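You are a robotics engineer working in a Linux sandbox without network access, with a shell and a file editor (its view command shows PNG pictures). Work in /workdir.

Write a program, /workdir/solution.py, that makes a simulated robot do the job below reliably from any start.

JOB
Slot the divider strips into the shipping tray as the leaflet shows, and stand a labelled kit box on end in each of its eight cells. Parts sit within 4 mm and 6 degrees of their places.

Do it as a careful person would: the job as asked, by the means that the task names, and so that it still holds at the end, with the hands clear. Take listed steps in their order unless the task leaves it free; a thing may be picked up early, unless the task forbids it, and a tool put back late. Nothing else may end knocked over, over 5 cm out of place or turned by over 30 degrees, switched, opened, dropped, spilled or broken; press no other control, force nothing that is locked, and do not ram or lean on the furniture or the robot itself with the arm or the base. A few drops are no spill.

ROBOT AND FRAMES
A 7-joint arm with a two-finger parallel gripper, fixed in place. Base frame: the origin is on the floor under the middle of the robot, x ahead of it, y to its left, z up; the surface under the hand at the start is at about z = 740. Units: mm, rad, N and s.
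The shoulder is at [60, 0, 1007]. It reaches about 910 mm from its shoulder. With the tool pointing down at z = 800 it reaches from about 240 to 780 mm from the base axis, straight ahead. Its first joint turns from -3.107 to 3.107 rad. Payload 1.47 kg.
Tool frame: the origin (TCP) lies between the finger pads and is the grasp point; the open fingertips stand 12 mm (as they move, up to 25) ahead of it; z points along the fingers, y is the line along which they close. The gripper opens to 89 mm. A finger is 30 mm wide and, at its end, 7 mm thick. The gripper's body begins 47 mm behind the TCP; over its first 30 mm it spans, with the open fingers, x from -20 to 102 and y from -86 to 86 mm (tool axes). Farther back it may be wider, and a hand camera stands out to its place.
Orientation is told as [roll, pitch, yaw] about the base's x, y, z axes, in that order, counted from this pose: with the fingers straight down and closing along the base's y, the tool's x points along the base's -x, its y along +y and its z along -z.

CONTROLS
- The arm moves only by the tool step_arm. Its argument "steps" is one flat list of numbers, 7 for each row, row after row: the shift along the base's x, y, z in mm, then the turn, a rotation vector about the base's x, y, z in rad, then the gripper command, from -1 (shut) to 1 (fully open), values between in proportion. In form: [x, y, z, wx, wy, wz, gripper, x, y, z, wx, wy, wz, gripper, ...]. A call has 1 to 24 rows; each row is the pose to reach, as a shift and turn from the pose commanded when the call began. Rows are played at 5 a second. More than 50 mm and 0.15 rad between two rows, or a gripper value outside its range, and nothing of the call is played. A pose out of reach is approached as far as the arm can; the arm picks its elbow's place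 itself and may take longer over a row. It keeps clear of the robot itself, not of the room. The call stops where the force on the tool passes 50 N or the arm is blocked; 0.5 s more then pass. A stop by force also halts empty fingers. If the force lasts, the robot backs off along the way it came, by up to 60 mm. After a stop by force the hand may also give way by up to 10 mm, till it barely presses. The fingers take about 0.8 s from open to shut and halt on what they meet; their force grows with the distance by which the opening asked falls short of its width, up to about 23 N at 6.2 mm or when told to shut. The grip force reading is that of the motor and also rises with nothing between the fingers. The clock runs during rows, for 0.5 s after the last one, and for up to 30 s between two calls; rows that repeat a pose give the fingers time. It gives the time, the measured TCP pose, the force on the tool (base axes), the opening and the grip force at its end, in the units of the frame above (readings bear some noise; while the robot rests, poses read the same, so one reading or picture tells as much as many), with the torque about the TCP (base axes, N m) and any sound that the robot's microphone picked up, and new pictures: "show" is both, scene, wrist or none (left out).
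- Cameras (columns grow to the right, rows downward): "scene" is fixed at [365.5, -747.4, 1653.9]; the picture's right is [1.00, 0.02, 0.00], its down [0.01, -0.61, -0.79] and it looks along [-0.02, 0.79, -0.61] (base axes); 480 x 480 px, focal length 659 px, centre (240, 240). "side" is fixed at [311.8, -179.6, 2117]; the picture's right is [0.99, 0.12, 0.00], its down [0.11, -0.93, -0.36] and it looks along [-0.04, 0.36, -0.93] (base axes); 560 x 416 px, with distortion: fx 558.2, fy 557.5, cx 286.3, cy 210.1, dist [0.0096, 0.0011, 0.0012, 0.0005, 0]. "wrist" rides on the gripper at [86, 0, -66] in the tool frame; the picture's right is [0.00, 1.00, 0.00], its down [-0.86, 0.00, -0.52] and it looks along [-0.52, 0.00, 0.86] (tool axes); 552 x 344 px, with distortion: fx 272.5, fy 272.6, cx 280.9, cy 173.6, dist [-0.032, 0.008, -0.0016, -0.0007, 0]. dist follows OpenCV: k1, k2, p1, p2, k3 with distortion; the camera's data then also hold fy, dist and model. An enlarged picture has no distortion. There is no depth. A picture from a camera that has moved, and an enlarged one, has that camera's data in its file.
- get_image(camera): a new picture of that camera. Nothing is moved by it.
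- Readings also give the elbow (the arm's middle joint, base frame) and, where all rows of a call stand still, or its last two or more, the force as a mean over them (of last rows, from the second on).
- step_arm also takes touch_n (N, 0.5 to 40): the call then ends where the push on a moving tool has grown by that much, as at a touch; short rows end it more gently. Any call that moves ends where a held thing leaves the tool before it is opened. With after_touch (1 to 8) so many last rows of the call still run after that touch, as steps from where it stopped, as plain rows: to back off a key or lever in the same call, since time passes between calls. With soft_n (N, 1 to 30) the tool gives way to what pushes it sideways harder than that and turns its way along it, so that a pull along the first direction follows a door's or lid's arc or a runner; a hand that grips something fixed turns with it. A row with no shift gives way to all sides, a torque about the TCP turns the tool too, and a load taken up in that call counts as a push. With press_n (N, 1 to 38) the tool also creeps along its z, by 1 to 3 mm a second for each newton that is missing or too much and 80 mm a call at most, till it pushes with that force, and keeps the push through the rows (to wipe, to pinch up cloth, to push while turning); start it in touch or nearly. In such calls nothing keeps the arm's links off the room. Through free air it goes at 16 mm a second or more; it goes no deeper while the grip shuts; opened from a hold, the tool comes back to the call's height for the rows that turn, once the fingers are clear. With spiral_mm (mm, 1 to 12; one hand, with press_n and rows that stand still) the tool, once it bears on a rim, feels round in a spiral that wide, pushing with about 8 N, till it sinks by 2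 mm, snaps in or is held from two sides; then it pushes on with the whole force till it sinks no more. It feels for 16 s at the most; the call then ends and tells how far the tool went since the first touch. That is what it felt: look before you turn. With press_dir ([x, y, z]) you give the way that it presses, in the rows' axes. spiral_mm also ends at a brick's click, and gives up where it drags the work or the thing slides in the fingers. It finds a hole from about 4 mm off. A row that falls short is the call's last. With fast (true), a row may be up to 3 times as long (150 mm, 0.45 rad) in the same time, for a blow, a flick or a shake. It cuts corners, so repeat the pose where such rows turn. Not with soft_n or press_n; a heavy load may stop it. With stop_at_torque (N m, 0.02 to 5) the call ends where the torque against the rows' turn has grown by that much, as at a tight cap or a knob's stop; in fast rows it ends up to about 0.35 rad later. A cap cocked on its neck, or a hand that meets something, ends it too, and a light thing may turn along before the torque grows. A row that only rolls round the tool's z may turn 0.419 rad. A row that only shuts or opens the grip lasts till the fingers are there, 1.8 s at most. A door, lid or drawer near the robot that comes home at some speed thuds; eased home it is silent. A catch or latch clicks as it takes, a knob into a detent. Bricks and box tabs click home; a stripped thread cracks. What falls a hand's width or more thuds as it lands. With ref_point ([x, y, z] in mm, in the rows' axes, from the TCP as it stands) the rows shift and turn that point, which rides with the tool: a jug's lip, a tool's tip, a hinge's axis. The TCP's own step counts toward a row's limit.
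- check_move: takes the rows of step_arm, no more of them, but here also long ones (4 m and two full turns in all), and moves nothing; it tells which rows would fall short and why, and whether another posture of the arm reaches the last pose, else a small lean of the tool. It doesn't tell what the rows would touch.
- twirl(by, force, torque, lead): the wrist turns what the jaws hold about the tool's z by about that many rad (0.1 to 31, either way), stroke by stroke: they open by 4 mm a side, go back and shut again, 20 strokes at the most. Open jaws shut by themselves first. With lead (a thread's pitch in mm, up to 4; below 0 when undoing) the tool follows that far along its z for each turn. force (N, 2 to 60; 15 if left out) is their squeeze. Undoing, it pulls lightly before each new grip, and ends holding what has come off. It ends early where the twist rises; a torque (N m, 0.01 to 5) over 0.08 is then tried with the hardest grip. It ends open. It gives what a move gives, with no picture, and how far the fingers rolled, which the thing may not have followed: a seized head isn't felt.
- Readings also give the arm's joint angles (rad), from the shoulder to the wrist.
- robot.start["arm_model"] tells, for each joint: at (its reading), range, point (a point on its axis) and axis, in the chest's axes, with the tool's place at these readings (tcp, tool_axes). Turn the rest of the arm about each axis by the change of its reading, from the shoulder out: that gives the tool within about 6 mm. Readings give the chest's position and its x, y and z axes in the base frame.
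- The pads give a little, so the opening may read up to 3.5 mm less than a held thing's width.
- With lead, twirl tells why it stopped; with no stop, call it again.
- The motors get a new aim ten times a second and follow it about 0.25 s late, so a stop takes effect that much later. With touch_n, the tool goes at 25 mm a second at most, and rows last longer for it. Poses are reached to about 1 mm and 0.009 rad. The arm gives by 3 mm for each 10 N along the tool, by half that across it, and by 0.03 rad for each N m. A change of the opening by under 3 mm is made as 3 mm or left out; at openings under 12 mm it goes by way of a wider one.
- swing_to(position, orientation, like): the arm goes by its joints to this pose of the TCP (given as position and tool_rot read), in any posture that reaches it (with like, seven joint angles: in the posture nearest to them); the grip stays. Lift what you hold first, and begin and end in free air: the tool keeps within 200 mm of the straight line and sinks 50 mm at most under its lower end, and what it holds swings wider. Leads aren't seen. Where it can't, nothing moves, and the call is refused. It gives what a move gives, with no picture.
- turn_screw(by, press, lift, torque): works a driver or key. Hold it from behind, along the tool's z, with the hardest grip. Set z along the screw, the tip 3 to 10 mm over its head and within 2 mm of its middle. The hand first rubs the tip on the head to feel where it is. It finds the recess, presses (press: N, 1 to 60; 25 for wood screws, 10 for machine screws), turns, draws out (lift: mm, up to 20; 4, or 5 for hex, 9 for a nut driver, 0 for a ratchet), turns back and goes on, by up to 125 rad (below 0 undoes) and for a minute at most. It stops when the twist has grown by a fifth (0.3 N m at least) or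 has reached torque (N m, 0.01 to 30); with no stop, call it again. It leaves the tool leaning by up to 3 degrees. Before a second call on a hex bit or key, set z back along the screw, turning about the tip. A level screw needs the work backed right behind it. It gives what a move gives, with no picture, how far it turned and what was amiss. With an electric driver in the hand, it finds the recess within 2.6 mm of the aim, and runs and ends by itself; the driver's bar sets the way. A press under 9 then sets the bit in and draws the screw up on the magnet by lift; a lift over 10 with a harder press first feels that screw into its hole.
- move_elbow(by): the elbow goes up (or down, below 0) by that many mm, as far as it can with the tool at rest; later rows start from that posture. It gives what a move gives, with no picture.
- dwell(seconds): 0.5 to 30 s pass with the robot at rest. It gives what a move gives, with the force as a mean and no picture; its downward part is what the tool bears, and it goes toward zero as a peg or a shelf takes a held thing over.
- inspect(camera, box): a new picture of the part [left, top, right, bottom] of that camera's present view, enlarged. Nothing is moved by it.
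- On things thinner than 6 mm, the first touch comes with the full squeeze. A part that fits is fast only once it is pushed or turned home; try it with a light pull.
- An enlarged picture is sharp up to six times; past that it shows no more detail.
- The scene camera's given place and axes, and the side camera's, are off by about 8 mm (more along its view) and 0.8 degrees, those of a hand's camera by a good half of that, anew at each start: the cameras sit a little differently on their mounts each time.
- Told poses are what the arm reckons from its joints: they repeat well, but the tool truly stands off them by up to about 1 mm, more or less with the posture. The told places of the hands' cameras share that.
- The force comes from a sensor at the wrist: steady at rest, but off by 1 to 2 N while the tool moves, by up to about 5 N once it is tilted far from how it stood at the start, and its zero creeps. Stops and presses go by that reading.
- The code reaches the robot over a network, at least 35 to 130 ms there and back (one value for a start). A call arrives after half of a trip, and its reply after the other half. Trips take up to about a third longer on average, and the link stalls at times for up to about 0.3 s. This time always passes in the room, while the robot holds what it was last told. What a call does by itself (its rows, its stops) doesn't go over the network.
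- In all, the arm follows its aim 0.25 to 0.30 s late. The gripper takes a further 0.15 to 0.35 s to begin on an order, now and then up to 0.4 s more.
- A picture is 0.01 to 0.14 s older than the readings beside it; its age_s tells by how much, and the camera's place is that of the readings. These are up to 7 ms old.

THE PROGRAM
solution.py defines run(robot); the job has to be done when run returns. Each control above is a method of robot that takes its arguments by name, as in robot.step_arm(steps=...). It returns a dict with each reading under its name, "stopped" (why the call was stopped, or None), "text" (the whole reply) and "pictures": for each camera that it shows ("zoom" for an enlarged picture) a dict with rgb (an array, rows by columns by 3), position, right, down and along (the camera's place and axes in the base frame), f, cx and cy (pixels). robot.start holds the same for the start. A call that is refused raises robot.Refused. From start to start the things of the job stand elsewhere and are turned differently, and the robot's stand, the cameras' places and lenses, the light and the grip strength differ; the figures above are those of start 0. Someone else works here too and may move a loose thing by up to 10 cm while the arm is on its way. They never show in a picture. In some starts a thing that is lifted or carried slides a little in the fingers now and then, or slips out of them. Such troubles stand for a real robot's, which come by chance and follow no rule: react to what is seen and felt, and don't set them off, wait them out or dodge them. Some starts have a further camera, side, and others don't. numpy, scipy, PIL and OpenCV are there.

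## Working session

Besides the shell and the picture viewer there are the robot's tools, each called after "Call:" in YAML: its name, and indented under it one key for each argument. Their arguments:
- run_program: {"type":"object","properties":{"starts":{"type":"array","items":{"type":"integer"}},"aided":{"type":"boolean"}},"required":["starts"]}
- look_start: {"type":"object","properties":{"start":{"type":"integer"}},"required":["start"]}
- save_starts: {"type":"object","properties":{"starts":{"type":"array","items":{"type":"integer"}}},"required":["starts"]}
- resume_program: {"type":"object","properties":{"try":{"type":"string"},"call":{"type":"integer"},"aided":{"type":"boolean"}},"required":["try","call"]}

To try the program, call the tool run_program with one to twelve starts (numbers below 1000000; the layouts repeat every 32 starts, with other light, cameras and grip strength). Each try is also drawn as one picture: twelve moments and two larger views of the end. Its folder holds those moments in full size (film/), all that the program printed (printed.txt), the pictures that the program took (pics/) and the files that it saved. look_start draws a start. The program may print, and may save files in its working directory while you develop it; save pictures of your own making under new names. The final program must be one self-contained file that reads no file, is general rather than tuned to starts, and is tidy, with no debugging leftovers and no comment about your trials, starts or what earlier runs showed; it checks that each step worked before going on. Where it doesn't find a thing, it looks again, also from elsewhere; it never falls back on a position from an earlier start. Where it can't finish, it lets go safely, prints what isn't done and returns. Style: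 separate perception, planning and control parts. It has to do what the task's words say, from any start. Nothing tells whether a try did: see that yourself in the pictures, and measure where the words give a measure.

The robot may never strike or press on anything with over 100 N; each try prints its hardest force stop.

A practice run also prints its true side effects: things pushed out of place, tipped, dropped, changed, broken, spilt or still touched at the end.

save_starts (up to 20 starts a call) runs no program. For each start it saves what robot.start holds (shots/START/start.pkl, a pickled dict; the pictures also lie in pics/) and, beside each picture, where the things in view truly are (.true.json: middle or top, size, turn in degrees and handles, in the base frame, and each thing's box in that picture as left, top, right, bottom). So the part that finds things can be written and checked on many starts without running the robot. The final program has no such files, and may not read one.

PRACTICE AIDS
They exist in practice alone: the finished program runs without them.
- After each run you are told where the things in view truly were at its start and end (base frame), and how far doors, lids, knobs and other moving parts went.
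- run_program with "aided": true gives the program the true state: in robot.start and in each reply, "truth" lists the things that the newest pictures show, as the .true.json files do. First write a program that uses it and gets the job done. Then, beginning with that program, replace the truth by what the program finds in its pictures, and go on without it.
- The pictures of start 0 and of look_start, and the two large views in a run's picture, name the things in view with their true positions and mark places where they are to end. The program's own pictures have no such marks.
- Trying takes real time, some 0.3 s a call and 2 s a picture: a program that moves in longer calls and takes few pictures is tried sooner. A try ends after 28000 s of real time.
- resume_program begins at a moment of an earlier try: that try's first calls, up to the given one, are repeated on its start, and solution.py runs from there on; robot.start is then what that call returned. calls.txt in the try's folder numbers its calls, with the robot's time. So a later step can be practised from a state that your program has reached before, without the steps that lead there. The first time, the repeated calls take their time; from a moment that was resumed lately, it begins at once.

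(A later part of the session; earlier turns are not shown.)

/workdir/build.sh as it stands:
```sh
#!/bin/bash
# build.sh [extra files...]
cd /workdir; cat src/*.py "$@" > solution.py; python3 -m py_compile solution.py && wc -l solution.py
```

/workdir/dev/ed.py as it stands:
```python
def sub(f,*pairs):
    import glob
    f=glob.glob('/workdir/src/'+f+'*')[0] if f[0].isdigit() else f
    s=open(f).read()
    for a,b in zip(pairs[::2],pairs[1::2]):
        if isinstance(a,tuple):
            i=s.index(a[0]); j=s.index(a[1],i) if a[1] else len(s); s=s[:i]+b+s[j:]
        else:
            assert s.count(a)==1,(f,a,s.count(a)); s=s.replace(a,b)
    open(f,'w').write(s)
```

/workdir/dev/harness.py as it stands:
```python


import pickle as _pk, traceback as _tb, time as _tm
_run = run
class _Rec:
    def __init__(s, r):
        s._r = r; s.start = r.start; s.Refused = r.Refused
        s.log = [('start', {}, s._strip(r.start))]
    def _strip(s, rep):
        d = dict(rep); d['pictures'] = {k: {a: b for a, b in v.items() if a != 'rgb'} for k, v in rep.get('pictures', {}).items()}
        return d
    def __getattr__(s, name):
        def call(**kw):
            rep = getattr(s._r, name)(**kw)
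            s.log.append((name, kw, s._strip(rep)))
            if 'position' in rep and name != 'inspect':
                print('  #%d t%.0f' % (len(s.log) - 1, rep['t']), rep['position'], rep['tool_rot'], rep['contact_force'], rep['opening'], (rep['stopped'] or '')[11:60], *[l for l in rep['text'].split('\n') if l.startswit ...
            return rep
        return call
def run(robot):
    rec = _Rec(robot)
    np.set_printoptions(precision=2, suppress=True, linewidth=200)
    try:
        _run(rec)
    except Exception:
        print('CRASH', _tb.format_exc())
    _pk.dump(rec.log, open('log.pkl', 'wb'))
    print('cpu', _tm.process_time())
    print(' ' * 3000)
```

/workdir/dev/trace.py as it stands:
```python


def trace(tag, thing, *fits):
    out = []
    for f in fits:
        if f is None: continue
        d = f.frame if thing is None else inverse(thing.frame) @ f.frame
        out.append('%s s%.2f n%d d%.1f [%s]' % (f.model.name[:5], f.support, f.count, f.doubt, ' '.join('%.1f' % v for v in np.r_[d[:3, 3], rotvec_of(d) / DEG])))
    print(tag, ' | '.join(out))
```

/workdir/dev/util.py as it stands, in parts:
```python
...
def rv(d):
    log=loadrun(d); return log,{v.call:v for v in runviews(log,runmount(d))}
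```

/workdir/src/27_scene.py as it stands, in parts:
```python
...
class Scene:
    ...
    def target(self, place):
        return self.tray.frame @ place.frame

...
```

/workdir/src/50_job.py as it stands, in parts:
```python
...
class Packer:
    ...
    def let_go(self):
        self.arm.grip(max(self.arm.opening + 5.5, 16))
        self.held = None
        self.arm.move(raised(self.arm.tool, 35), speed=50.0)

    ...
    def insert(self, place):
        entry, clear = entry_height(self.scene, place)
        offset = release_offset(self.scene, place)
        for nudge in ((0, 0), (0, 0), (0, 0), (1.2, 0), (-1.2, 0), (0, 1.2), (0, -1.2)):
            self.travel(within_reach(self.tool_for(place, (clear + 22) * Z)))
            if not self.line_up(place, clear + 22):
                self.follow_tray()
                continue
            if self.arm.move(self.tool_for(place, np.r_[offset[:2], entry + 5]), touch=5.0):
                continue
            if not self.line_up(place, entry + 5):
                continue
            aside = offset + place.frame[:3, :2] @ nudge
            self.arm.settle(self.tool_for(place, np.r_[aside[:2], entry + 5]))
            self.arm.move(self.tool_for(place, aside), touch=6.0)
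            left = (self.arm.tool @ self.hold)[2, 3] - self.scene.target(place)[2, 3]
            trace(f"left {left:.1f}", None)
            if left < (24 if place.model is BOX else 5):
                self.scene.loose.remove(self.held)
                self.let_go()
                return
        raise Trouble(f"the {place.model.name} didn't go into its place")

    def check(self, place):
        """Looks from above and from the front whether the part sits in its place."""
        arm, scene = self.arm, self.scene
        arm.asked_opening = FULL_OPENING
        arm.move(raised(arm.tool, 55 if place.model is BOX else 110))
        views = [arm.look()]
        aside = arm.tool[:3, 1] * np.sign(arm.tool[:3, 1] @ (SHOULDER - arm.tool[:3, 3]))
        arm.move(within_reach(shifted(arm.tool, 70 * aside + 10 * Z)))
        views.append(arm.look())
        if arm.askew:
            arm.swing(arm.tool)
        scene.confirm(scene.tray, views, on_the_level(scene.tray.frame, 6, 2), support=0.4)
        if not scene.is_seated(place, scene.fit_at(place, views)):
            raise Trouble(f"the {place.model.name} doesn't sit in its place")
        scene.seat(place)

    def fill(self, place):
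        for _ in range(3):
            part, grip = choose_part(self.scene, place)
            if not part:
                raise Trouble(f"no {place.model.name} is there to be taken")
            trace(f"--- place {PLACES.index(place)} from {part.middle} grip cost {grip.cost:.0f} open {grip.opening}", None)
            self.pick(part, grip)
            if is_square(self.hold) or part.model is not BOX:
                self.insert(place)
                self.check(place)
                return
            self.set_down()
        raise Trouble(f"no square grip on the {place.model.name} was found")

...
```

View /workdir/start0/pics/000_scene.png

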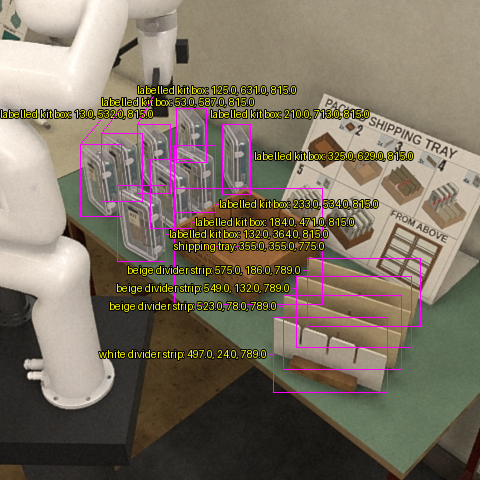

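```bash
cd /workdir && cat > /tmp/e.py <<'EOF'
exec(open('/workdir/dev/ed.py').read())
sub('50',"""                self.scene.loose.remove(self.held)
                self.let_go()
""","""                self.held.frame = self.scene.target(place)
                self.let_go()
""",
"def check(self, place):","def check(self, part, place):",
"""support=0.4)
        if not scene.is_seated""","""support=0.4)
        scene.loose.remove(part)
        if not scene.is_seated""",
"self.check(place)","self.check(part, place)")
EOF
python3 /tmp/e.py && ./build.sh dev/trace.py dev/harness.py
```

```text
1469 solution.py
```

Call:
run_program:
  starts: [1,3,4,5,6,7,8,9]
  aided: true

```text
start 1: the program ran to its end; ended at 499 s after 241 calls; force stops 0; side effects: none; picture: runs/009_start1/film.png
truly, at the start (base frame, mm): shipping tray middle [438.0, 432.0, 775.0], turned -43.0 degrees; white divider strip middle [562.0, 180.0, 789.0], turned -53.0 degrees; beige divider strip middle [610.0, 216.0, 789.0], turned -53.0 degrees; beige divider strip middle [658.0, 252.0, 789.0], turned -53.0 degrees; beige divider strip middle [706.0, 288.0, 789.0], turned -53.0 degrees; labelled kit box middle [190.0, 453.0, 815.0], turned -32.0 degrees; labelled kit box middle [237.0, 540.0, 815.0], turned -37.0 degrees; labelled kit box middle [290.0, 606.0, 815.0], turned -35.0 degrees; labelled kit box middle [390.0, 672.0, 815.0], turned -47.0 degrees; labelled kit box middle [74.0, 579.0, 815.0], turned 43.0 degrees; labelled kit box middle [119.0, 665.0, 815.0], turned -47.0 degrees; labelled kit box middle [188.0, 685.0, 815.0], turned -50.0 degrees; labelled kit box middle [246.0, 739.0, 815.0], turned -66.0 degrees
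truly, at the end (base frame, mm): shipping tray middle [431.0, 425.0, 775.0], turned -43.0 degrees; white divider strip middle [425.0, 416.0, 822.0], turned 47.0 degrees; beige divider strip middle [610.0, 216.0, 789.0], turned -53.0 degrees; beige divider strip middle [658.0, 252.0, 789.0], turned -53.0 degrees; beige divider strip middle [706.0, 288.0, 789.0], turned -53.0 degrees; labelled kit box middle [190.0, 453.0, 815.0], turned -32.0 degrees; labelled kit box middle [237.0, 540.0, 815.0], turned -37.0 degrees; labelled kit box middle [290.0, 606.0, 815.0], turned -35.0 degrees; labelled kit box middle [390.0, 672.0, 815.0], turned -47.0 degrees; labelled kit box middle [74.0, 579.0, 815.0], turned 43.0 degrees; labelled kit box middle [119.0, 665.0, 815.0], turned -47.0 degrees; labelled kit box middle [188.0, 685.0, 815.0], turned -50.0 degrees; labelled kit box middle [246.0, 739.0, 815.0], turned -66.0 degrees

start 3: the program did not end by itself; ended at 266 s after 134 calls; force stops 0; side effects: sh cross2 is still touched; picture: runs/009_start3/film.png
truly, at the start (base frame, mm): shipping tray middle [482.0, 255.0, 775.0], turned -29.0 degrees; white divider strip middle [624.0, 14.0, 789.0], turned -51.0 degrees; beige divider strip middle [671.0, 52.0, 789.0], turned -51.0 degrees; beige divider strip middle [718.0, 89.0, 789.0], turned -51.0 degrees; beige divider strip middle [764.0, 127.0, 789.0], turned -51.0 degrees; labelled kit box middle [255.0, 332.0, 815.0], turned -35.0 degrees; labelled kit box middle [295.0, 399.0, 815.0], turned -45.0 degrees; labelled kit box middle [360.0, 440.0, 815.0], turned -47.0 degrees; labelled kit box middle [444.0, 516.0, 815.0], turned -34.0 degrees; labelled kit box middle [126.0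, 463.0, 815.0], turned -32.0 degrees; labelled kit box middle [229.0, 502.0, 815.0], turned -45.0 degrees; labelled kit box middle [284.0, 553.0, 815.0], turned -43.0 degrees; labelled kit box middle [398.0, 677.0, 815.0], turned -62.0 degrees
truly, at the end (base frame, mm): shipping tray middle [478.0, 311.0, 775.0], turned -48.0 degrees; white divider strip middle [479.0, 312.0, 791.0], turned 42.0 degrees; beige divider strip middle [516.0, 345.0, 791.0], turned -48.0 degrees; beige divider strip middle [479.0, 311.0, 791.0], turned -48.0 degrees; beige divider strip middle [470.0, 204.0, 888.0], turned 152.0 degrees; labelled kit box middle [255.0, 332.0, 815.0], turned -35.0 degrees; labelled kit box middle [295.0, 399.0, 815.0], turned -45.0 degrees; labelled kit box middle [360.0, 440.0, 815.0], turned -47.0 degrees; labelled kit box middle [444.0, 516.0, 815.0], turned -34.0 degrees; labelled kit box middle [126.0, 463.0, 815.0], turned -32.0 degrees; labelled kit box middle [229.0, 502.0, 815.0], turned -45.0 degrees; labelled kit box middle [284.0, 553.0, 815.0], turned -43.0 degrees; labelled kit box middle [398.0, 677.0, 815.0], turned -62.0 degrees; strip holder middle [694.0, 70.0, 751.0], turned -51.0 degrees; leaflet middle [774.0, 331.0, 873.0], turned -44.0 degrees
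, 2.244] [-0.1, -0.4, -0.7] 3.9 
  #106 t218 [513.8, 236.5, 939.4] [-0.004, -0.004, 2.651] [0.2, -0.2, -0.6] 3.9 
hold beige s0.93 n91 d0.5 [0.5 0.1 0.6 -0.1 0.1 -0.1] | beige s0.93 n91 d0.5 [0.5 0.1 0.7 -0.1 0.1 -0.1]
confirm tray s0.96 n321 d0.1 [-0.1 0.2 0.0 0.0 0.0 -0.0]
  #108 t220 [513.9, 235.8, 938.8] [-0.005, 0.0, 2.644] [-0.1, -0.2, -0.5] 3.9 
  #109 t222 [513.9, 235.8, 938.9] [-0.005, 0.0, 2.644] [0.0, -0.2, -0.5] 3.9 
  #110 t223 [512.5, 236.8, 939.0] [-0.005, 0.0, 2.644] [-0.2, -0.5, -0.8] 3.9 
  #111 t224 [514.2, 235.8, 920.7] [-0.005, 0.0, 2.644] [0.0, -0.2, -0.5] 3.9 
hold beige s0.87 n90 d0.5 [-0.4 -0.1 0.4 0.0 0.1 0.0] | beige s0.87 n90 d0.5 [-0.4 -0.1 0.6 0.0 0.1 0.0]
confirm tray s0.99 n281 d0.1 [-0.2 -0.2 0.0 0.0 0.0 -0.0]
  #113 t226 [513.1, 236.5, 921.9] [-0.005, 0.0, 2.644] [0.2, -0.2, -0.7] 3.9 
  #114 t228 [513.3, 236.3, 921.7] [-0.005, 0.012, 2.644] [-0.1, -0.3, -0.2] 3.9 
  #115 t230 [513.1, 236.3, 920.7] [-0.005, 0.0, 2.644] [0.0, -0.2, -0.2] 3.9 
  #116 t231 [513.4, 236.2, 921.9] [-0.005, 0.0, 2.644] [0.1, -0.4, -0.5] 3.9 
  #117 t233 [513.5, 236.0, 921.2] [-0.005, 0.007, 2.642] [0.2, -0.2, -0.6] 3.9 
  #118 t237 [513.2, 236.7, 830.2] [-0.005, 0.005, 2.644] [-0.1, -0.6, 0.1] 3.9 row 3: the force on the tool changed by as much a
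left 1.9 
  #119 t238 [513.1, 236.7, 830.1] [-0.005, 0.005, 2.644] [-0.1, -0.4, -0.4] 16.0 
  #120 t241 [513.7, 236.8, 865.2] [-0.005, 0.005, 2.644] [-0.3, 0.0, -0.7] 16.0 
  #121 t243 [513.3, 236.2, 975.1] [-0.003, 0.003, 2.643] [-0.1, -0.3, -0.6] 88.8 
  #123 t245 [479.7, 174.9, 985.1] [-0.004, 0.002, 2.643] [-0.1, -0.4, -0.1] 88.8 
confirm tray s0.96 n713 d0.1 [-0.0 -0.4 0.0 0.0 0.0 -0.0]
at place beige s0.88 n290 d0.5 [0.8 -0.0 2.0 -0.2 -0.3 0.0]
--- place 3 from [764.87 127.22 789.  ] grip cost 2 open 20 
  #125 t250 [742.8, 153.4, 942.7] [0.024, -0.007, -0.897] [0.0, -0.3, -0.2] 70.0 
confirm beige s0.92 n205 d0.4 [0.4 -1.6 0.0 0.0 0.0 0.1]
  #127 t253 [742.2, 152.5, 867.5] [0.0, -0.005, -0.892] [0.3, -0.2, -0.2] 19.6 
  #128 t255 [742.7, 152.3, 828.5] [0.004, 0.002, -0.892] [0.0, -0.4, -0.4] 19.6 
confirm beige s0.77 n116 d0.7 [-0.2 -0.6 0.1 -0.2 0.2 -0.0]
  #130 t256 [742.6, 152.3, 828.3] [0.004, 0.002, -0.892] [0.1, -0.3, -0.5] 3.9 
  #131 t258 [742.6, 152.3, 852.7] [0.004, 0.002, -0.892] [0.4, -0.2, -0.4] 3.9 
hold beige s0.67 n118 d1.9 [-0.2 2.8 2.7 2.2 -0.0 0.4] | beige s0.82 n131 d0.8 [18.1 2.5 16.1 2.3 -12.0 0.3]
  #133 t261 [742.2, 152.4, 933.2] [0.011, 0.0, -0.892] [0.3, -0.2, -0.5] 3.9

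start 4: the program ran to its end; ended at 676 s after 380 calls; force stops 0; side effects: none; picture: runs/009_start4/film.png
truly, at the start (base frame, mm): shipping tray middle [470.0, 316.0, 775.0], turned -42.0 degrees; white divider strip middle [591.0, 72.0, 789.0], turned -56.0 degrees; beige divider strip middle [640.0, 106.0, 789.0], turned -56.0 degrees; beige divider strip middle [690.0, 139.0, 789.0], turned -56.0 degrees; beige divider strip middle [739.0, 173.0, 789.0], turned -56.0 degrees; labelled kit box middle [267.0, 412.0, 815.0], turned -43.0 degrees; labelled kit box middle [330.0, 449.0, 815.0], turned -32.0 degrees; labelled kit box middle [378.0, 503.0, 815.0], turned -42.0 degrees; labelled kit box middle [460.0, 586.0, 815.0], turned -55.0 degrees; labelled kit box middle [144.0, 526.0, 815.0], turned -27.0 degrees; labelled kit box middle [204.0, 575.0, 815.0], turned -51.0 degrees; labelled kit box middle [280.0, 644.0, 815.0], turned -46.0 degrees; labelled kit box middle [354.0, 683.0, 815.0], turned 141.0 degrees
truly, at the end (base frame, mm): shipping tray middle [472.0, 318.0, 775.0], turned -42.0 degrees; white divider strip middle [473.0, 318.0, 791.0], turned 48.0 degrees; beige divider strip middle [506.0, 355.0, 791.0], turned -42.0 degrees; beige divider strip middle [472.0, 318.0, 791.0], turned -42.0 degrees; beige divider strip middle [439.0, 281.0, 791.0], turned 138.0 degrees; labelled kit box middle [448.0, 374.0, 820.0], turned -42.0 degrees; labelled kit box middle [482.0, 411.0, 820.0], turned -43.0 degrees; labelled kit box middle [563.0, 339.0, 820.0], turned -42.0 degrees; labelled kit box middle [495.0, 266.0, 820.0], turned -42.0 degrees; labelled kit box middle [417.0, 333.0, 820.0], turned -42.0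 degrees; labelled kit box middle [382.0, 301.0, 820.0], turned -42.0 degrees; labelled kit box middle [529.0, 302.0, 820.0], turned -42.0 degrees; labelled kit box middle [462.0, 225.0, 820.0], turned -42.0 degrees; strip holder middle [665.0, 122.0, 751.0], turned -55.0 degrees

start 5: the program ran to its end; ended at 774 s after 421 calls; force stops 0; side effects: none; picture: runs/009_start5/film.png
truly, at the start (base frame, mm): shipping tray middle [475.0, 311.0, 775.0], turned -52.0 degrees; white divider strip middle [647.0, 4.0, 789.0], turned -23.0 degrees; beige divider strip middle [671.0, 59.0, 789.0], turned -23.0 degrees; beige divider strip middle [695.0, 114.0, 789.0], turned -23.0 degrees; beige divider strip middle [718.0, 169.0, 789.0], turned -23.0 degrees; labelled kit box middle [225.0, 351.0, 815.0], turned -33.0 degrees; labelled kit box middle [293.0, 419.0, 815.0], turned -32.0 degrees; labelled kit box middle [344.0, 481.0, 815.0], turned -50.0 degrees; labelled kit box middle [398.0, 530.0, 815.0], turned -30.0 degrees; labelled kit box middle [144.0, 455.0, 815.0], turned -54.0 degrees; labelled kit box middle [207.0, 502.0, 815.0], turned -38.0 degrees; labelled kit box middle [217.0, 622.0, 815.0], turned -44.0 degrees; labelled kit box middle [395.0, 669.0, 815.0], turned -67.0 degrees
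truly, at the end (base frame, mm): shipping tray middle [474.0, 312.0, 775.0], turned -53.0 degrees; white divider strip middle [475.0, 312.0, 791.0], turned 37.0 degrees; beige divider strip middle [515.0, 341.0, 791.0], turned -53.0 degrees; beige divider strip middle [475.0, 312.0, 791.0], turned -53.0 degrees; beige divider strip middle [435.0, 281.0, 791.0], turned 127.0 degrees; labelled kit box middle [502.0, 400.0, 820.0], turned -53.0 degrees; labelled kit box middle [422.0, 339.0, 820.0], turned -54.0 degrees; labelled kit box middle [566.0, 314.0, 820.0], turned -53.0 degrees; labelled kit box middle [527.0, 284.0, 820.0], turned -53.0 degrees; labelled kit box middle [462.0, 371.0, 820.0], turned -54.0 degrees; labelled kit box middle [383.0, 307.0, 820.0], turned -53.0 degrees; labelled kit box middle [488.0, 254.0, 820.0], turned -53.0 degrees; labelled kit box middle [447.0, 223.0, 820.0], turned -54.0 degrees; strip holder middle [683.0, 86.0, 751.0], turned -23.0 degrees; leaflet middle [720.0, 409.0, 873.0], turned -45.0 degrees

start 6: the program ran to its end; ended at 664 s after 370 calls; force stops 0; side effects: none; picture: runs/009_start6/film.png
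truly, at the start (base frame, mm): shipping tray middle [536.0, 257.0, 775.0], turned -47.0 degrees; white divider strip middle [607.0, -2.0, 789.0], turned -67.0 degrees; beige divider strip middle [662.0, 22.0, 789.0], turned -67.0 degrees; beige divider strip middle [717.0, 45.0, 789.0], turned -67.0 degrees; beige divider strip middle [772.0, 69.0, 789.0], turned -67.0 degrees; labelled kit box middle [299.0, 322.0, 815.0], turned -40.0 degrees; labelled kit box middle [362.0, 365.0, 815.0], turned -41.0 degrees; labelled kit box middle [409.0, 429.0, 815.0], turned -43.0 degrees; labelled kit box middle [558.0, 485.0, 815.0], turned -59.0 degrees; labelled kit box middle [167.0, 399.0, 815.0], turned -51.0 degrees; labelled kit box middle [232.0, 457.0, 815.0], turned -32.0 degrees; labelled kit box middle [292.0, 531.0, 815.0], turned -60.0 degrees; labelled kit box middle [394.0, 620.0, 815.0], turned 18.0 degrees; strip holder middle [689.0, 34.0, 751.0], turned -67.0 degrees
truly, at the end (base frame, mm): shipping tray middle [537.0, 257.0, 775.0], turned -47.0 degrees; white divider strip middle [537.0, 258.0, 791.0], turned 43.0 degrees; beige divider strip middle [573.0, 291.0, 791.0], turned -47.0 degrees; beige divider strip middle [537.0, 257.0, 791.0], turned -47.0 degrees; beige divider strip middle [500.0, 223.0, 791.0], turned 133.0 degrees; labelled kit box middle [555.0, 346.0, 820.0], turned -47.0 degrees; labelled kit box middle [480.0, 279.0, 820.0], turned -48.0 degrees; labelled kit box middle [629.0, 268.0, 820.0], turned -47.0 degrees; labelled kit box middle [555.0, 200.0, 820.0], turned -47.0 degrees; labelled kit box middle [517.0, 314.0, 820.0], turned -48.0 degrees; labelled kit box middle [444.0, 246.0, 820.0], turned -48.0 degrees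; labelled kit box middle [589.0, 237.0, 820.0], turned -47.0 degrees; labelled kit box middle [519.0, 165.0, 820.0], turned -48.0 degrees; strip holder middle [690.0, 34.0, 751.0], turned -67.0 degrees; leaflet middle [801.0, 328.0, 873.0], turned -46.0 degrees

start 7: the program ran to its end; ended at 594 s after 342 calls; force stops 0; side effects: none; picture: runs/009_start7/film.png
truly, at the start (base frame, mm): shipping tray middle [450.0, 303.0, 775.0], turned -46.0 degrees; white divider strip middle [593.0, 3.0, 789.0], turned -51.0 degrees; beige divider strip middle [640.0, 41.0, 789.0], turned -51.0 degrees; beige divider strip middle [686.0, 79.0, 789.0], turned -51.0 degrees; beige divider strip middle [733.0, 116.0, 789.0], turned -51.0 degrees; labelled kit box middle [211.0, 355.0, 815.0], turned -45.0 degrees; labelled kit box middle [264.0, 432.0, 815.0], turned -44.0 degrees; labelled kit box middle [337.0, 460.0, 815.0], turned -36.0 degrees; labelled kit box middle [423.0, 574.0, 815.0], turned -31.0 degrees; labelled kit box middle [115.0, 465.0, 815.0], turned -26.0 degrees; labelled kit box middle [188.0, 527.0, 815.0], turned -45.0 degrees; labelled kit box middle [253.0, 596.0, 815.0], turned -52.0 degrees; labelled kit box middle [346.0, 683.0, 815.0], turned 45.0 degrees; strip holder middle [663.0, 60.0, 751.0], turned -51.0 degrees; leaflet middle [711.0, 399.0, 873.0], turned -45.0 degrees
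truly, at the end (base frame, mm): shipping tray middle [452.0, 305.0, 775.0], turned -47.0 degrees; white divider strip middle [452.0, 305.0, 791.0], turned 43.0 degrees; beige divider strip middle [489.0, 339.0, 791.0], turned -48.0 degrees; beige divider strip middle [452.0, 305.0, 791.0], turned -48.0 degrees; beige divider strip middle [416.0, 271.0, 791.0], turned -47.0 degrees; labelled kit box middle [471.0, 396.0, 820.0], turned -48.0 degrees; labelled kit box middle [397.0, 328.0, 820.0], turned -47.0 degrees; labelled kit box middle [360.0, 296.0, 820.0], turned -47.0 degrees; labelled kit box middle [470.0, 249.0, 820.0], turned -48.0 degrees; labelled kit box middle [434.0, 364.0, 820.0], turned -47.0 degrees; labelled kit box middle [543.0, 318.0, 820.0], turned -47.0 degrees; labelled kit box middle [506.0, 284.0, 820.0], turned -47.0 degrees; labelled kit box middle [433.0, 215.0, 820.0], turned -48.0 degrees; strip holder middle [663.0, 60.0, 751.0], turned -51.0 degrees; leaflet middle [711.0, 399.0, 873.0], turned -45.0 degrees

start 8: the program ran to its end; ended at 1343 s after 764 calls; force stops 0; side effects: none; picture: runs/009_start8/film.png
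truly, at the start (base frame, mm): shipping tray middle [537.0, 337.0, 775.0], turned -44.0 degrees; white divider strip middle [597.0, 57.0, 789.0], turned -55.0 degrees; beige divider strip middle [646.0, 91.0, 789.0], turned -55.0 degrees; beige divider strip middle [695.0, 125.0, 789.0], turned -55.0 degrees; beige divider strip middle [745.0, 159.0, 789.0], turned -55.0 degrees; labelled kit box middle [279.0, 360.0, 815.0], turned -49.0 degrees; labelled kit box middle [346.0, 411.0, 815.0], turned -32.0 degrees; labelled kit box middle [406.0, 478.0, 815.0], turned -34.0 degrees; labelled kit box middle [475.0, 563.0, 815.0], turned -19.0 degrees; labelled kit box middle [192.0, 487.0, 815.0], turned -58.0 degrees; labelled kit box middle [234.0, 558.0, 815.0], turned -47.0 degrees; labelled kit box middle [297.0, 594.0, 815.0], turned -51.0 degrees; labelled kit box middle [442.0, 708.0, 815.0], turned -76.0 degrees
truly, at the end (base frame, mm): shipping tray middle [518.0, 345.0, 775.0], turned -38.0 degrees; white divider strip middle [518.0, 346.0, 791.0], turned 51.0 degrees; beige divider strip middle [549.0, 384.0, 791.0], turned -38.0 degrees; beige divider strip middle [518.0, 346.0, 791.0], turned -38.0 degrees; beige divider strip middle [487.0, 307.0, 791.0], turned 141.0 degrees; labelled kit box middle [523.0, 437.0, 820.0], turned -38.0 degrees; labelled kit box middle [461.0, 360.0, 820.0], turned -39.0 degrees; labelled kit box middle [606.0, 372.0, 820.0], turned -38.0 degrees; labelled kit box middle [547.0, 293.0, 820.0], turned -39.0 degrees; labelled kit box middle [491.0, 401.0, 820.0], turned -38.0 degrees; labelled kit box middle [429.0, 324.0, 820.0], turned -39.0 degrees; labelled kit box middle [576.0, 333.0, 820.0], turned -39.0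 degrees; labelled kit box middle [513.0, 252.0, 820.0], turned -38.0 degrees; strip holder middle [670.0, 108.0, 751.0], turned -55.0 degrees; leaflet middle [817.0, 377.0, 873.0], turned -44.0 degrees

start 9: the program did not end by itself; ended at 45 s after 26 calls; force stops 0; side effects: none; picture: runs/009_start9/film.png
truly, at the start (base frame, mm): shipping tray middle [495.0, 270.0, 775.0], turned -47.0 degrees; white divider strip middle [647.0, -30.0, 789.0], turned -15.0 degrees; beige divider strip middle [663.0, 28.0, 789.0], turned -15.0 degrees; beige divider strip middle [678.0, 85.0, 789.0], turned -15.0 degrees; beige divider strip middle [694.0, 143.0, 789.0], turned -15.0 degrees; labelled kit box middle [233.0, 321.0, 815.0], turned -38.0 degrees; labelled kit box middle [333.0, 390.0, 815.0], turned -42.0 degrees; labelled kit box middle [378.0, 457.0, 815.0], turned -49.0 degrees; labelled kit box middle [476.0, 538.0, 815.0], turned -55.0 degrees; labelled kit box middle [153.0, 443.0, 815.0], turned -20.0 degrees; labelled kit box middle [213.0, 502.0, 815.0], turned -51.0 degrees; labelled kit box middle [322.0, 569.0, 815.0], turned -28.0 degrees; labelled kit box middle [378.0, 677.0, 815.0], turned 160.0 degrees
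truly, at the end (base frame, mm): shipping tray middle [495.0, 270.0, 775.0], turned -47.0 degrees; white divider strip middle [647.0, -30.0, 789.0], turned -15.0 degrees; beige divider strip middle [663.0, 28.0, 789.0], turned -15.0 degrees; beige divider strip middle [678.0, 85.0, 789.0], turned -15.0 degrees; beige divider strip middle [694.0, 143.0, 789.0], turned -15.0 degrees; labelled kit box middle [233.0, 321.0, 815.0], turned -38.0 degrees; labelled kit box middle [333.0, 390.0, 815.0], turned -42.0 degrees; labelled kit box middle [378.0, 457.0, 815.0], turned -49.0 degrees; labelled kit box middle [476.0, 538.0, 815.0], turned -55.0 degrees; labelled kit box middle [153.0, 443.0, 815.0], turned -20.0 degrees; labelled kit box middle [213.0, 502.0, 815.0], turned -51.0 degrees; labelled kit box middle [322.0, 569.0, 815.0], turned -28.0 degrees; labelled kit box middle [378.0, 677.0, 815.0], turned 160.0 degrees; leaflet middle [739.0, 381.0, 873.0], turned -47.0 degrees; strip holder middle [670.0, 57.0, 751.0], turned -15.0 degrees
  #1 t2 [32.3, 375.3, 1110.0] [0.0, 0.0, 0.0] [-0.1, 0.2, 0.0] 88.8 
  #2 t4 [401.7, 292.7, 1109.9] [-0.002, 0.004, -0.864] [0.0, 0.0, -0.2] 88.8 
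  #3 t9 [9.8, 557.2, 1058.9] [0.003, 0.295, 0.117] [0.1, 0.2, -0.1] 88.8 
  #4 t10 [7.5, 558.5, 1059.7] [-0.004, 0.305, 0.124] [0.1, 0.1, 0.1] 88.8 
  #6 t13 [197.0, 543.4, 1058.5] [0.003, 0.297, -0.209] [0.0, 0.1, 0.0] 88.8 
  #8 t16 [369.6, 467.1, 1058.1] [0.002, 0.299, -0.564] [-0.1, 0.1, 0.0] 88.8 
  #10 t18 [507.4, 337.4, 1059.7] [0.0, 0.301, -0.89] [-0.2, 0.1, 0.1] 88.8 
  #12 t21 [593.9, 169.0, 1058.6] [-0.002, 0.3, -1.234] [-0.1, 0.1, -0.2] 88.8 
  #14 t23 [620.5, -17.8, 1058.9] [-0.002, 0.3, -1.578] [0.1, 0.3, -0.1] 88.8 
  #16 t26 [582.4, -203.1, 1058.6] [0.0, 0.3, -1.908] [-0.1, 0.2, -0.1] 88.8 
first tray tray s0.92 n365 d0.2 [492.5 271.3 731.3 0.0 0.0 -47.5]
  #18 t32 [447.1, 278.3, 1024.7] [0.001, 0.004, -0.141] [0.0, -0.1, -0.2] 88.8 
  #20 t36 [523.8, 222.8, 1021.7] [0.003, 0.491, -1.007] [-0.2, 0.3, -0.1] 88.8 
  #22 t37 [523.4, 222.5, 1023.8] [0.003, 0.491, -1.007] [-0.2, 0.1, 0.1] 88.8 
  #23 t41 [531.9, 295.7, 1024.9] [0.0, 0.004, -2.58] [0.0, 0.2, 0.0] 88.8 
  #25 t45 [537.5, 198.0, 1010.9] [0.002, -0.202, 2.124] [-0.3, 0.5, 0.4] 88.8 
mount [ 1.26  3.71 -7.55] [-0.09 -0.08 -0.14] tray [494.61 269.77 739.91] 
at place white s0.06 n90 d1.1 [-0.4 -0.4 -4.3 -0.3 0.1 -0.2]
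at place beige s0.10 n126 d1.0 [2.7 3.4 -6.1 0.2 0.7 0.1]
at place beige s0.12 n196 d0.7 [-8.5 -2.0 -4.6 -0.2 1.6 1.8]
at place beige s0.10 n135 d0.9 [-2.5 5.1 -11.1 0.3 1.2 -1.1]
at place kit b s0.06 n105 d1.5 [-11.1 4.0 2.8 0.6 0.9 2.2]
at place kit b s0.07 n139 d1.2 [-5.0 1.8 10.5 0.3 0.0 -1.0]
at place kit b s0.09 n170 d1.2 [-6.5 1.6 4.4 -0.6 0.1 0.9]
at place kit b s0.10 n155 d1.3 [6.4 -5.3 8.1 -0.3 -0.6 0.5]
at place kit b s0.06 n116 d1.8 [8.4 4.5 2.2 0.5 0.0 -0.2]
at place kit b s0.03 n63 d2.1 [9.7 5.9 9.3 -0.3 -0.4 1.2]
at place kit b s0.04 n78 d1.6 [4.8 7.1 9.8 -0.4 1.6 2.4]
at place kit b s0.07 n107 d1.9 [7.4 -8.7 5.8 -0.4 0.5 2.1]
fixture leafl s1.00 n319 d0.2 [668.4 315.9 740.0 0.0 0.0 -47.1] | leafl s0.76 n218 d0.3 [744.2 234.3 740.0 0.0 0.0 -47.2]
notch 0.97 
confirm beige s0.76 n889 d0.1 [-0.0 0.0 0.0 0.0 0.0 0.0]
notch 0.62 
confirm white s0.76 n763 d0.1 [-0.0 0.0 0.0 0.0 0.0 -0.0]
notch 0.97 
confirm beige s0.78 n741 d0.2 [-0.0 -0.0 0.0 0.0 0.0 -0.0]
notch 0.97 
confirm beige s0.71 n788 d0.2 [-0.0 0.0 0.0 0.0 0.0 -0.0]
```

```bash
cd /workdir; dmesg 2>/dev/null | tail -5; cat /sys/fs/cgroup/memory.events 2>/dev/null; cat /sys/fs/cgroup/memory.max /sys/fs/cgroup/memory.peak 2>/dev/null; free -m; for s in 1 3 4 5 6 7 8 9; do echo "== $s"; grep -nE "Looking again|DONE|CRASH|^cpu|heard|left the tool" runs/009_start$s/printed.txt | cut -c1-170; done; ls runs/009_start9 runs/009_start3
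```

```text
               total        used        free      shared  buff/cache   available
Mem:            3984         317        3623          13         263        3667
Swap:              0           0           0
== 1
194:Looking again: the white strip didn't go into its place.
288:Looking again: no white strip is there to be taken.
380:Looking again: no white strip is there to be taken.
381:NOT DONE from place 0
382:cpu 310.489061057
== 3
76:Looking again: the white strip doesn't sit in its place.
== 4
464:DONE
465:cpu 72.921350701
== 5
438:Looking again: the tray isn't where it was.
504:DONE
505:cpu 94.302534084
== 6
371:Looking again: the kit box doesn't sit in its place.
449:DONE
450:cpu 79.308743668
== 7
422:DONE
423:cpu 70.274229874
== 8
155:Looking again: the white strip didn't go into its place.
323:Looking again: the beige strip didn't go into its place.
476:Looking again: the beige strip didn't go into its place.
640:Looking again: the beige strip didn't go into its place.
978:DONE
979:cpu 180.715979863
== 9
runs/009_start3:
calls.txt
film
film.png
pics
printed.txt
solution.py

runs/009_start9:
calls.txt
film
film.png
pics
printed.txt
solution.py
```

```bash
cd /workdir && tail -5 runs/009_start3/calls.txt; tail -3 runs/009_start9/calls.txt; tail -c 300 runs/009_start3/printed.txt; python3 -c "
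from PIL import Image; import glob
print(Image.open(sorted(glob.glob('/workdir/runs/009_start3/pics/*zoom.png'))[0]).size)"; sed -n '36,75p' runs/009_start1/printed.txt | cut -c1-170
```

```text
130 256.5 s step_arm
131 258.5 s step_arm
132 258.5 s inspect
133 261.0 s step_arm
134 266.4 s step_arm
24 41.2 s inspect
25 45.1 s step_arm
26 45.1 s inspect
, -0.892] [0.1, -0.3, -0.5] 3.9 
  #131 t258 [742.6, 152.3, 852.7] [0.004, 0.002, -0.892] [0.4, -0.2, -0.4] 3.9 
hold beige s0.67 n118 d1.9 [-0.2 2.8 2.7 2.2 -0.0 0.4] | beige s0.82 n131 d0.8 [18.1 2.5 16.1 2.3 -12.0 0.3]
  #133 t261 [742.2, 152.4, 933.2] [0.011, 0.0, -0.892] [0.3, -0.2, -0.5] 3.9 
(552, 347)
confirm beige s0.81 n938 d0.2 [0.0 -0.0 0.0 0.0 0.0 -0.0]
notch 0.98 
confirm beige s0.83 n774 d0.2 [0.0 -0.0 0.0 0.0 0.0 -0.0]
fixture strip s0.99 n595 d0.2 [633.9 235.1 740.0 0.0 0.0 -53.3] | strip s0.99 n595 d0.2 [633.9 235.1 740.0 0.0 0.0 126.7]
stock [('kit b', 289.0, 606.0), ('kit b', 389.0, 673.0), ('kit b', 236.0, 540.0), ('kit b', 189.0, 452.0), ('kit b', 73.0, 578.0), ('kit b', 119.0, 665.0), ('kit b', 187.
--- place 0 from [561.49 181.16 789.  ] grip cost 1 open 20 
  #27 t75 [578.0, 159.6, 943.0] [0.002, 0.0, 2.213] [0.0, 0.6, -0.1] 70.0 
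confirm white s1.00 n248 d0.3 [0.5 -0.0 0.0 0.0 0.0 0.0]
gone? beige s0.98 n213 d0.1 [0.6 -0.0 0.0 0.0 0.0 -0.0]
gone? beige s0.97 n169 d0.2 [0.4 0.1 0.0 0.0 0.0 0.0]
gone? beige s0.95 n151 d0.2 [0.4 0.1 0.0 0.0 0.0 0.1]
  #29 t77 [577.8, 159.3, 868.1] [-0.005, 0.0, 2.211] [0.0, 0.4, 0.5] 20.4 
  #30 t80 [577.9, 159.5, 827.8] [0.005, -0.001, 2.212] [0.0, 0.3, 0.3] 20.4 
confirm white s0.96 n160 d0.4 [-0.2 -0.5 -0.2 -0.2 -0.0 0.1]
  #32 t81 [578.1, 159.4, 828.1] [0.005, 0.0, 2.212] [0.1, 0.1, 0.3] 4.1 
  #33 t83 [577.3, 159.5, 852.4] [0.005, 0.0, 2.212] [0.2, 0.6, -0.1] 4.1 
hold white s0.91 n140 d0.4 [-0.0 0.7 -1.1 -0.1 -0.2 0.1] | white s0.77 n147 d1.6 [-5.9 1.3 -3.5 0.4 -0.4 0.1]
  #35 t85 [577.7, 159.4, 918.3] [0.005, 0.0, 2.212] [0.4, 0.4, 0.0] 4.1 
  #36 t89 [460.8, 457.0, 918.5] [0.005, -0.003, -2.323] [0.2, 0.5, -0.1] 4.1 
hold white s0.72 n147 d0.5 [6.2 -0.4 1.6 -0.2 -0.3 -0.3] | white s0.77 n162 d0.5 [10.4 -0.4 -0.8 -0.0 -2.6 0.0]
confirm tray s0.93 n324 d0.1 [0.2 -0.3 0.0 0.0 0.0 -0.0]
  #38 t91 [455.7, 452.7, 917.9] [0.01, -0.054, -2.32] [0.2, 0.8, 0.1] 4.1 
hold white s0.76 n148 d0.9 [-2.5 0.3 1.2 -0.1 1.5 -0.1] | white s0.84 n180 d0.4 [3.5 0.4 -3.7 0.2 -2.1 0.2]
confirm tray s0.96 n338 d0.1 [-0.1 0.3 0.0 0.0 0.0 0.0]
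  #40 t93 [455.6, 451.9, 920.8] [0.007, -0.091, -2.326] [-0.3, 0.0, 0.3] 4.1 
  #41 t94 [455.5, 452.1, 920.8] [0.014, -0.093, -2.328] [0.0, 0.4, 0.3] 4.1 
  #42 t96 [456.6, 452.8, 921.9] [0.014, -0.093, -2.319] [0.4, 0.6, 0.0] 4.1 
hold white s0.75 n159 d1.1 [-1.8 -0.0 1.2 -0.1 0.9 -0.1] | white s0.79 n177 d0.4 [3.3 -0.0 -1.4 -0.0 -1.9 -0.0]
confirm tray s0.99 n291 d0.1 [-0.3 -0.2 0.0 0.0 0.0 -0.0]
  #44 t98 [455.7, 452.4, 921.0] [0.011, -0.105, -2.326] [0.0, 0.6, 0.4] 4.1 
  #45 t99 [455.7, 452.5, 921.3] [0.007, -0.112, -2.327] [-0.1, 0.3, 0.2] 4.1 
  #46 t101 [455.5, 452.6, 921.4] [0.012, -0.122, -2.318] [0.1, 0.6, 0.3] 4.1 
  #47 t102 [455.0, 451.7, 904.5] [0.012, -0.122, -2.327] [0.1, 0.5, 0.2] 4.1 
hold white s0.75 n168 d1.3 [-0.6 -0.1 1.0 -0.0 0.5 -0.0] | white s0.76 n178 d0.4 [3.1 -0.1 -1.1 0.0 -1.5 0.0]
confirm tray s0.95 n278 d0.1 [0.2 -0.0 0.0 0.0 0.0 0.0]
  #49 t104 [454.9, 451.8, 904.9] [0.016, -0.143, -2.328] [0.2, 0.4, 0.7] 4.1 
  #50 t106 [454.8, 451.8, 904.9] [0.016, -0.143, -2.328] [0.0, 0.4, 0.5] 4.1 
  #51 t107 [454.9, 451.8, 904.9] [0.016, -0.143, -2.328] [0.0, 0.3, 0.4] 4.1 
hold white s0.76 n173 d0.9 [-1.3 -0.1 0.9 0.0 0.8 0.0] | white s0.75 n172 d0.9 [-1.3 -0.1 1.0 0.0 0.8 -0.0]
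confirm tray s0.98 n288 d0.1 [-0.1 0.2 0.0 0.0 0.0 -0.0]
```

```bash
cd /workdir && sed -n '38,82p' runs/009_start8/printed.txt | cut -c1-170; grep -n "^mount" runs/009_*/printed.txt; grep -n "^left" runs/009_*/printed.txt | awk -F: '{printf "%s %s; ", substr($1,15,1), $3}'
```

```text
confirm beige s0.80 n892 d0.2 [0.0 0.0 0.0 0.0 0.0 0.0]
fixture strip s0.93 n574 d0.2 [672.4 108.9 740.0 0.0 0.0 -55.4] | strip s0.93 n574 d0.2 [672.4 108.9 740.0 0.0 0.0 124.6]
stock [('kit b', 476.0, 564.0), ('kit b', 347.0, 412.0), ('kit b', 406.0, 479.0), ('kit b', 234.0, 559.0), ('kit b', 298.0, 595.0), ('kit b', 193.0, 488.0), ('kit b', 279
--- place 0 from [597.49  58.09 789.  ] grip cost 1 open 20 
  #27 t76 [612.2, 35.2, 942.8] [0.002, -0.002, 2.176] [0.2, 0.0, -0.3] 69.9 
confirm white s0.99 n237 d0.4 [-0.7 0.4 0.0 0.0 0.0 -0.0]
gone? beige s0.97 n211 d0.2 [0.3 -0.3 0.0 0.0 0.0 0.0]
gone? beige s0.97 n169 d0.2 [-0.2 0.1 0.0 0.0 0.0 -0.0]
gone? beige s0.93 n158 d0.2 [0.1 0.5 0.0 0.0 0.0 0.2]
  #29 t78 [613.2, 36.1, 867.9] [-0.005, 0.0, 2.177] [0.3, -0.2, -0.1] 20.0 
  #30 t80 [612.7, 33.8, 828.1] [0.002, -0.002, 2.171] [0.1, -0.3, -0.1] 20.0 
confirm white s0.83 n142 d0.4 [0.2 0.2 0.5 -0.3 0.1 0.1]
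  #32 t82 [612.5, 34.9, 827.9] [0.0, 0.0, 2.171] [0.1, -0.1, 0.0] 3.9 
  #33 t84 [612.7, 34.4, 852.0] [0.002, 0.0, 2.171] [0.0, -0.1, -0.5] 3.9 
hold white s0.93 n118 d0.5 [-0.7 -0.1 6.0 -0.2 -0.7 -0.4] | white s0.98 n124 d0.5 [-0.9 -0.1 8.6 -0.3 -0.9 -0.4]
  #35 t86 [613.3, 34.3, 936.3] [0.0, -0.002, 2.171] [0.1, -0.2, -0.5] 3.9 
  #36 t90 [554.7, 355.9, 936.7] [0.012, 0.022, -2.344] [0.2, -0.3, -0.4] 3.9 
  #37 t92 [555.5, 355.6, 905.8] [0.007, 0.014, -2.346] [0.1, -0.1, -0.2] 3.9 
hold white s0.97 n122 d0.4 [-0.5 0.6 2.4 0.2 0.1 0.1] | white s0.94 n116 d0.4 [-0.6 0.6 4.0 0.1 -0.1 0.1]
confirm tray s0.85 n248 d0.1 [0.1 -0.4 0.0 0.0 0.0 -0.0]
  #39 t94 [555.7, 355.7, 904.5] [0.007, 0.014, -2.346] [0.3, -0.3, -0.2] 3.9 
  #40 t96 [554.8, 355.3, 903.7] [0.007, 0.014, -2.346] [0.1, -0.3, -0.3] 3.9 
  #41 t97 [554.8, 354.4, 886.9] [0.014, 0.01, -2.346] [0.0, 0.0, -0.3] 3.9 
hold white s0.88 n111 d0.5 [-2.6 -0.2 0.6 -0.1 1.1 -0.0] | white s0.88 n111 d0.5 [-2.6 -0.2 0.3 -0.1 1.1 -0.0]
confirm tray s0.88 n254 d0.1 [-0.1 -0.6 0.0 0.0 0.0 0.0]
  #43 t99 [554.2, 354.4, 885.8] [0.007, -0.003, -2.337] [0.0, -0.2, -0.4] 3.9 
  #44 t100 [553.2, 354.1, 885.4] [0.011, -0.014, -2.337] [0.0, -0.1, -0.2] 3.9 
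  #45 t102 [553.3, 354.0, 885.9] [0.007, -0.002, -2.346] [0.2, -0.1, -0.2] 3.9 
  #46 t103 [553.3, 354.0, 885.7] [0.016, -0.007, -2.346] [0.2, -0.2, -0.2] 3.9 
  #47 t105 [553.3, 354.1, 885.6] [0.003, -0.01, -2.346] [0.2, 0.0, -0.2] 3.9 
  #48 t107 [553.6, 354.0, 886.3] [0.016, -0.005, -2.346] [0.1, 0.1, -0.3] 3.9 
  #49 t110 [553.5, 353.2, 830.1] [0.007, -0.002, -2.346] [0.3, -0.2, 0.3] 3.9 row 2: the force on the tool changed by as much a
left 12.2 
  #50 t112 [553.7, 353.6, 903.7] [0.004, -0.008, -2.345] [0.4, -0.6, -0.3] 3.9 
hold white s0.96 n121 d0.5 [2.6 0.1 0.3 0.0 -1.2 -0.1] | white s0.94 n116 d0.5 [2.5 0.1 1.3 -0.0 -1.3 -0.1]
confirm tray s0.82 n239 d0.1 [0.0 -3.4 0.0 0.0 0.0 0.0]
  #52 t114 [551.5, 352.7, 903.3] [0.012, 0.011, -2.346] [0.3, -0.1, -0.4] 3.9 
  #53 t115 [551.9, 352.7, 902.6] [0.017, 0.017, -2.337] [0.5, -0.2, -0.4] 3.9 
  #54 t117 [552.1, 351.9, 902.4] [0.005, 0.014, -2.338] [0.4, -0.3, -0.3] 3.9 
  #55 t118 [552.4, 352.4, 886.3] [0.005, 0.014, -2.347] [0.4, -0.1, -0.3] 3.9 
hold white s0.93 n115 d0.6 [-0.4 0.1 0.7 0.0 0.2 0.1] | white s0.93 n115 d0.6 [-0.4 0.1 1.1 0.0 0.1 0.1]
confirm tray s0.85 n246 d0.1 [0.1 -0.1 0.0 0.0 0.0 -0.0]
  #57 t120 [550.8, 352.6, 885.4] [0.012, 0.011, -2.346] [0.6, -0.1, -0.3] 3.9 
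  #58 t121 [552.4, 351.8, 885.3] [0.012, 0.011, -2.347] [0.6, -0.2, -0.4] 3.9 
  #59 t123 [552.3, 351.8, 885.3] [0.012, 0.011, -2.347] [0.5, -0.1, -0.4] 3.9 
runs/009_start1/printed.txt:17:mount [-2.05 -2.74  5.91] [-0.34 -0.31 -0.31] tray [437.42 432.8  740.01] 
runs/009_start3/printed.txt:16:mount [-1.25 -0.5  -2.44] [-0.02  0.82 -0.42] tray [482.   254.52 739.85] 
runs/009_start4/printed.txt:16:mount [ 1.32 -1.05 -3.21] [-0.14  0.07 -0.59] tray [471.67 316.26 739.65] 
runs/009_start5/printed.txt:16:mount [-2.92 -0.03 10.84] [-0.26 -0.4  -0.23] tray [475.33 311.17 739.99] 
runs/009_start6/printed.txt:16:mount [-5.11 -1.73  8.99] [-0.03  0.17 -0.45] tray [536.86 257.2  739.96] 
runs/009_start7/printed.txt:16:mount [-2.95  1.66 -6.99] [ 0.48  0.31 -0.01] tray [450.25 304.07 739.71] 
runs/009_start8/printed.txt:17:mount [ 4.14 -4.7  -8.66] [ 0.08 -0.2   0.25] tray [538.42 337.12 740.01] 
runs/009_start9/printed.txt:17:mount [ 1.26  3.71 -7.55] [-0.09 -0.08 -0.14] tray [494.61 269.77 739.91] 
1 left 11.8 ; 1 left 18.9 ; 1 left 8.3 ; 1 left 6.2 ; 1 left 6.4 ; 1 left 5.0 ; 1 left 5.4 ; 3 left 2.8 ; 3 left 2.1 ; 3 left 1.9 ; 4 left 1.6 ; 4 left -0.8 ; 4 left 0.4 ; 4 left -1.3 ; 4 left 0.9 ; 4 left 11.2 ; 4 left 12.5 ; 4 left 11.2 ; 4 left 0.6 ; 4 left 11.7 ; 4 left 11.5 ; 4 left 11.1 ; 5 left 2.9 ; 5 left -1.8 ; 5 left -0.6 ; 5 left 2.6 ; 5 left 0.7 ; 5 left 11.5 ; 5 left 11.2 ; 5 left 11.3 ; 5 left 0.3 ; 5 left 10.8 ; 5 left 11.4 ; 5 left 11.2 ; 6 left 1.9 ; 6 left -0.7 ; 6 left 0.1 ; 6 left -0.4 ; 6 left 1.1 ; 6 left 11.1 ; 6 left 10.6 ; 6 left 10.9 ; 6 left 1.0 ; 6 left 10.4 ; 6 left 11.0 ; 6 left 11.0 ; 7 left 1.7 ; 7 left -2.4 ; 7 left -2.0 ; 7 left -1.6 ; 7 left 1.5 ; 7 left 11.1 ; 7 left 10.4 ; 7 left 10.7 ; 7 left 1.2 ; 7 left 12.0 ; 7 left 11.0 ; 7 left 11.8 ; 8 left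 12.2 ; 8 left 12.8 ; 8 left 14.3 ; 8 left 12.8 ; 8 left 13.9 ; 8 left 12.4 ; 8 left 12.7 ; 8 left 12.6 ; 8 left 11.9 ; 8 left 71.1 ; 8 left 14.5 ; 8 left 13.6 ; 8 left 10.2 ; 8 left 13.9 ; 8 left 13.7 ; 8 left 10.6 ; 8 left 71.4 ; 8 left 12.5 ; 8 left 12.3 ; 8 left 12.2 ; 8 left 13.8 ; 8 left 13.3 ; 8 left 13.1 ; 8 left 72.8 ; 8 left 13.0 ; 8 left 12.8 ; 8 left 0.6 ; 8 left 12.1 ; 8 left 12.2 ; 8 left 11.4 ; 8 left 1.1 ; 8 left 12.9 ; 8 left 12.9 ; 8 left 13.2 ; 
```

```bash
cd /workdir && cat > /tmp/a.py <<'EOF'
exec(open('/workdir/dev/util.py').read())
ims=[]
for d,calls in (('009_start8',(31,34,42)),('009_start1',(31,34,37))):
    log,V=rv(d)
    for c in calls: ims.append(V[c].rgb.astype(np.uint8))
im=np.vstack([np.hstack(ims[:3]),np.hstack(ims[3:])])
Image.fromarray(im).save('/workdir/viz/a.png')
EOF
python3 /tmp/a.py; cat mont.py
```

```text
import sys
from PIL import Image
def mont(files,out,cols=2,scale=1):
    ims=[Image.open(f).convert('RGB') if isinstance(f,str) else Image.fromarray(f) for f in files]
    if scale!=1: ims=[i.resize((int(i.width*scale),int(i.height*scale)),Image.BICUBIC) for i in ims]
    w=max(i.width for i in ims);h=max(i.height for i in ims)
    rows=(len(ims)+cols-1)//cols
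    m=Image.new('RGB',(w*cols,h*rows))
    for k,i in enumerate(ims): m.paste(i,((k%cols)*w,(k//cols)*h))
    m.save(out)
if __name__=='__main__':
    mont(sys.argv[4:],sys.argv[1],int(sys.argv[2]),float(sys.argv[3]))
```

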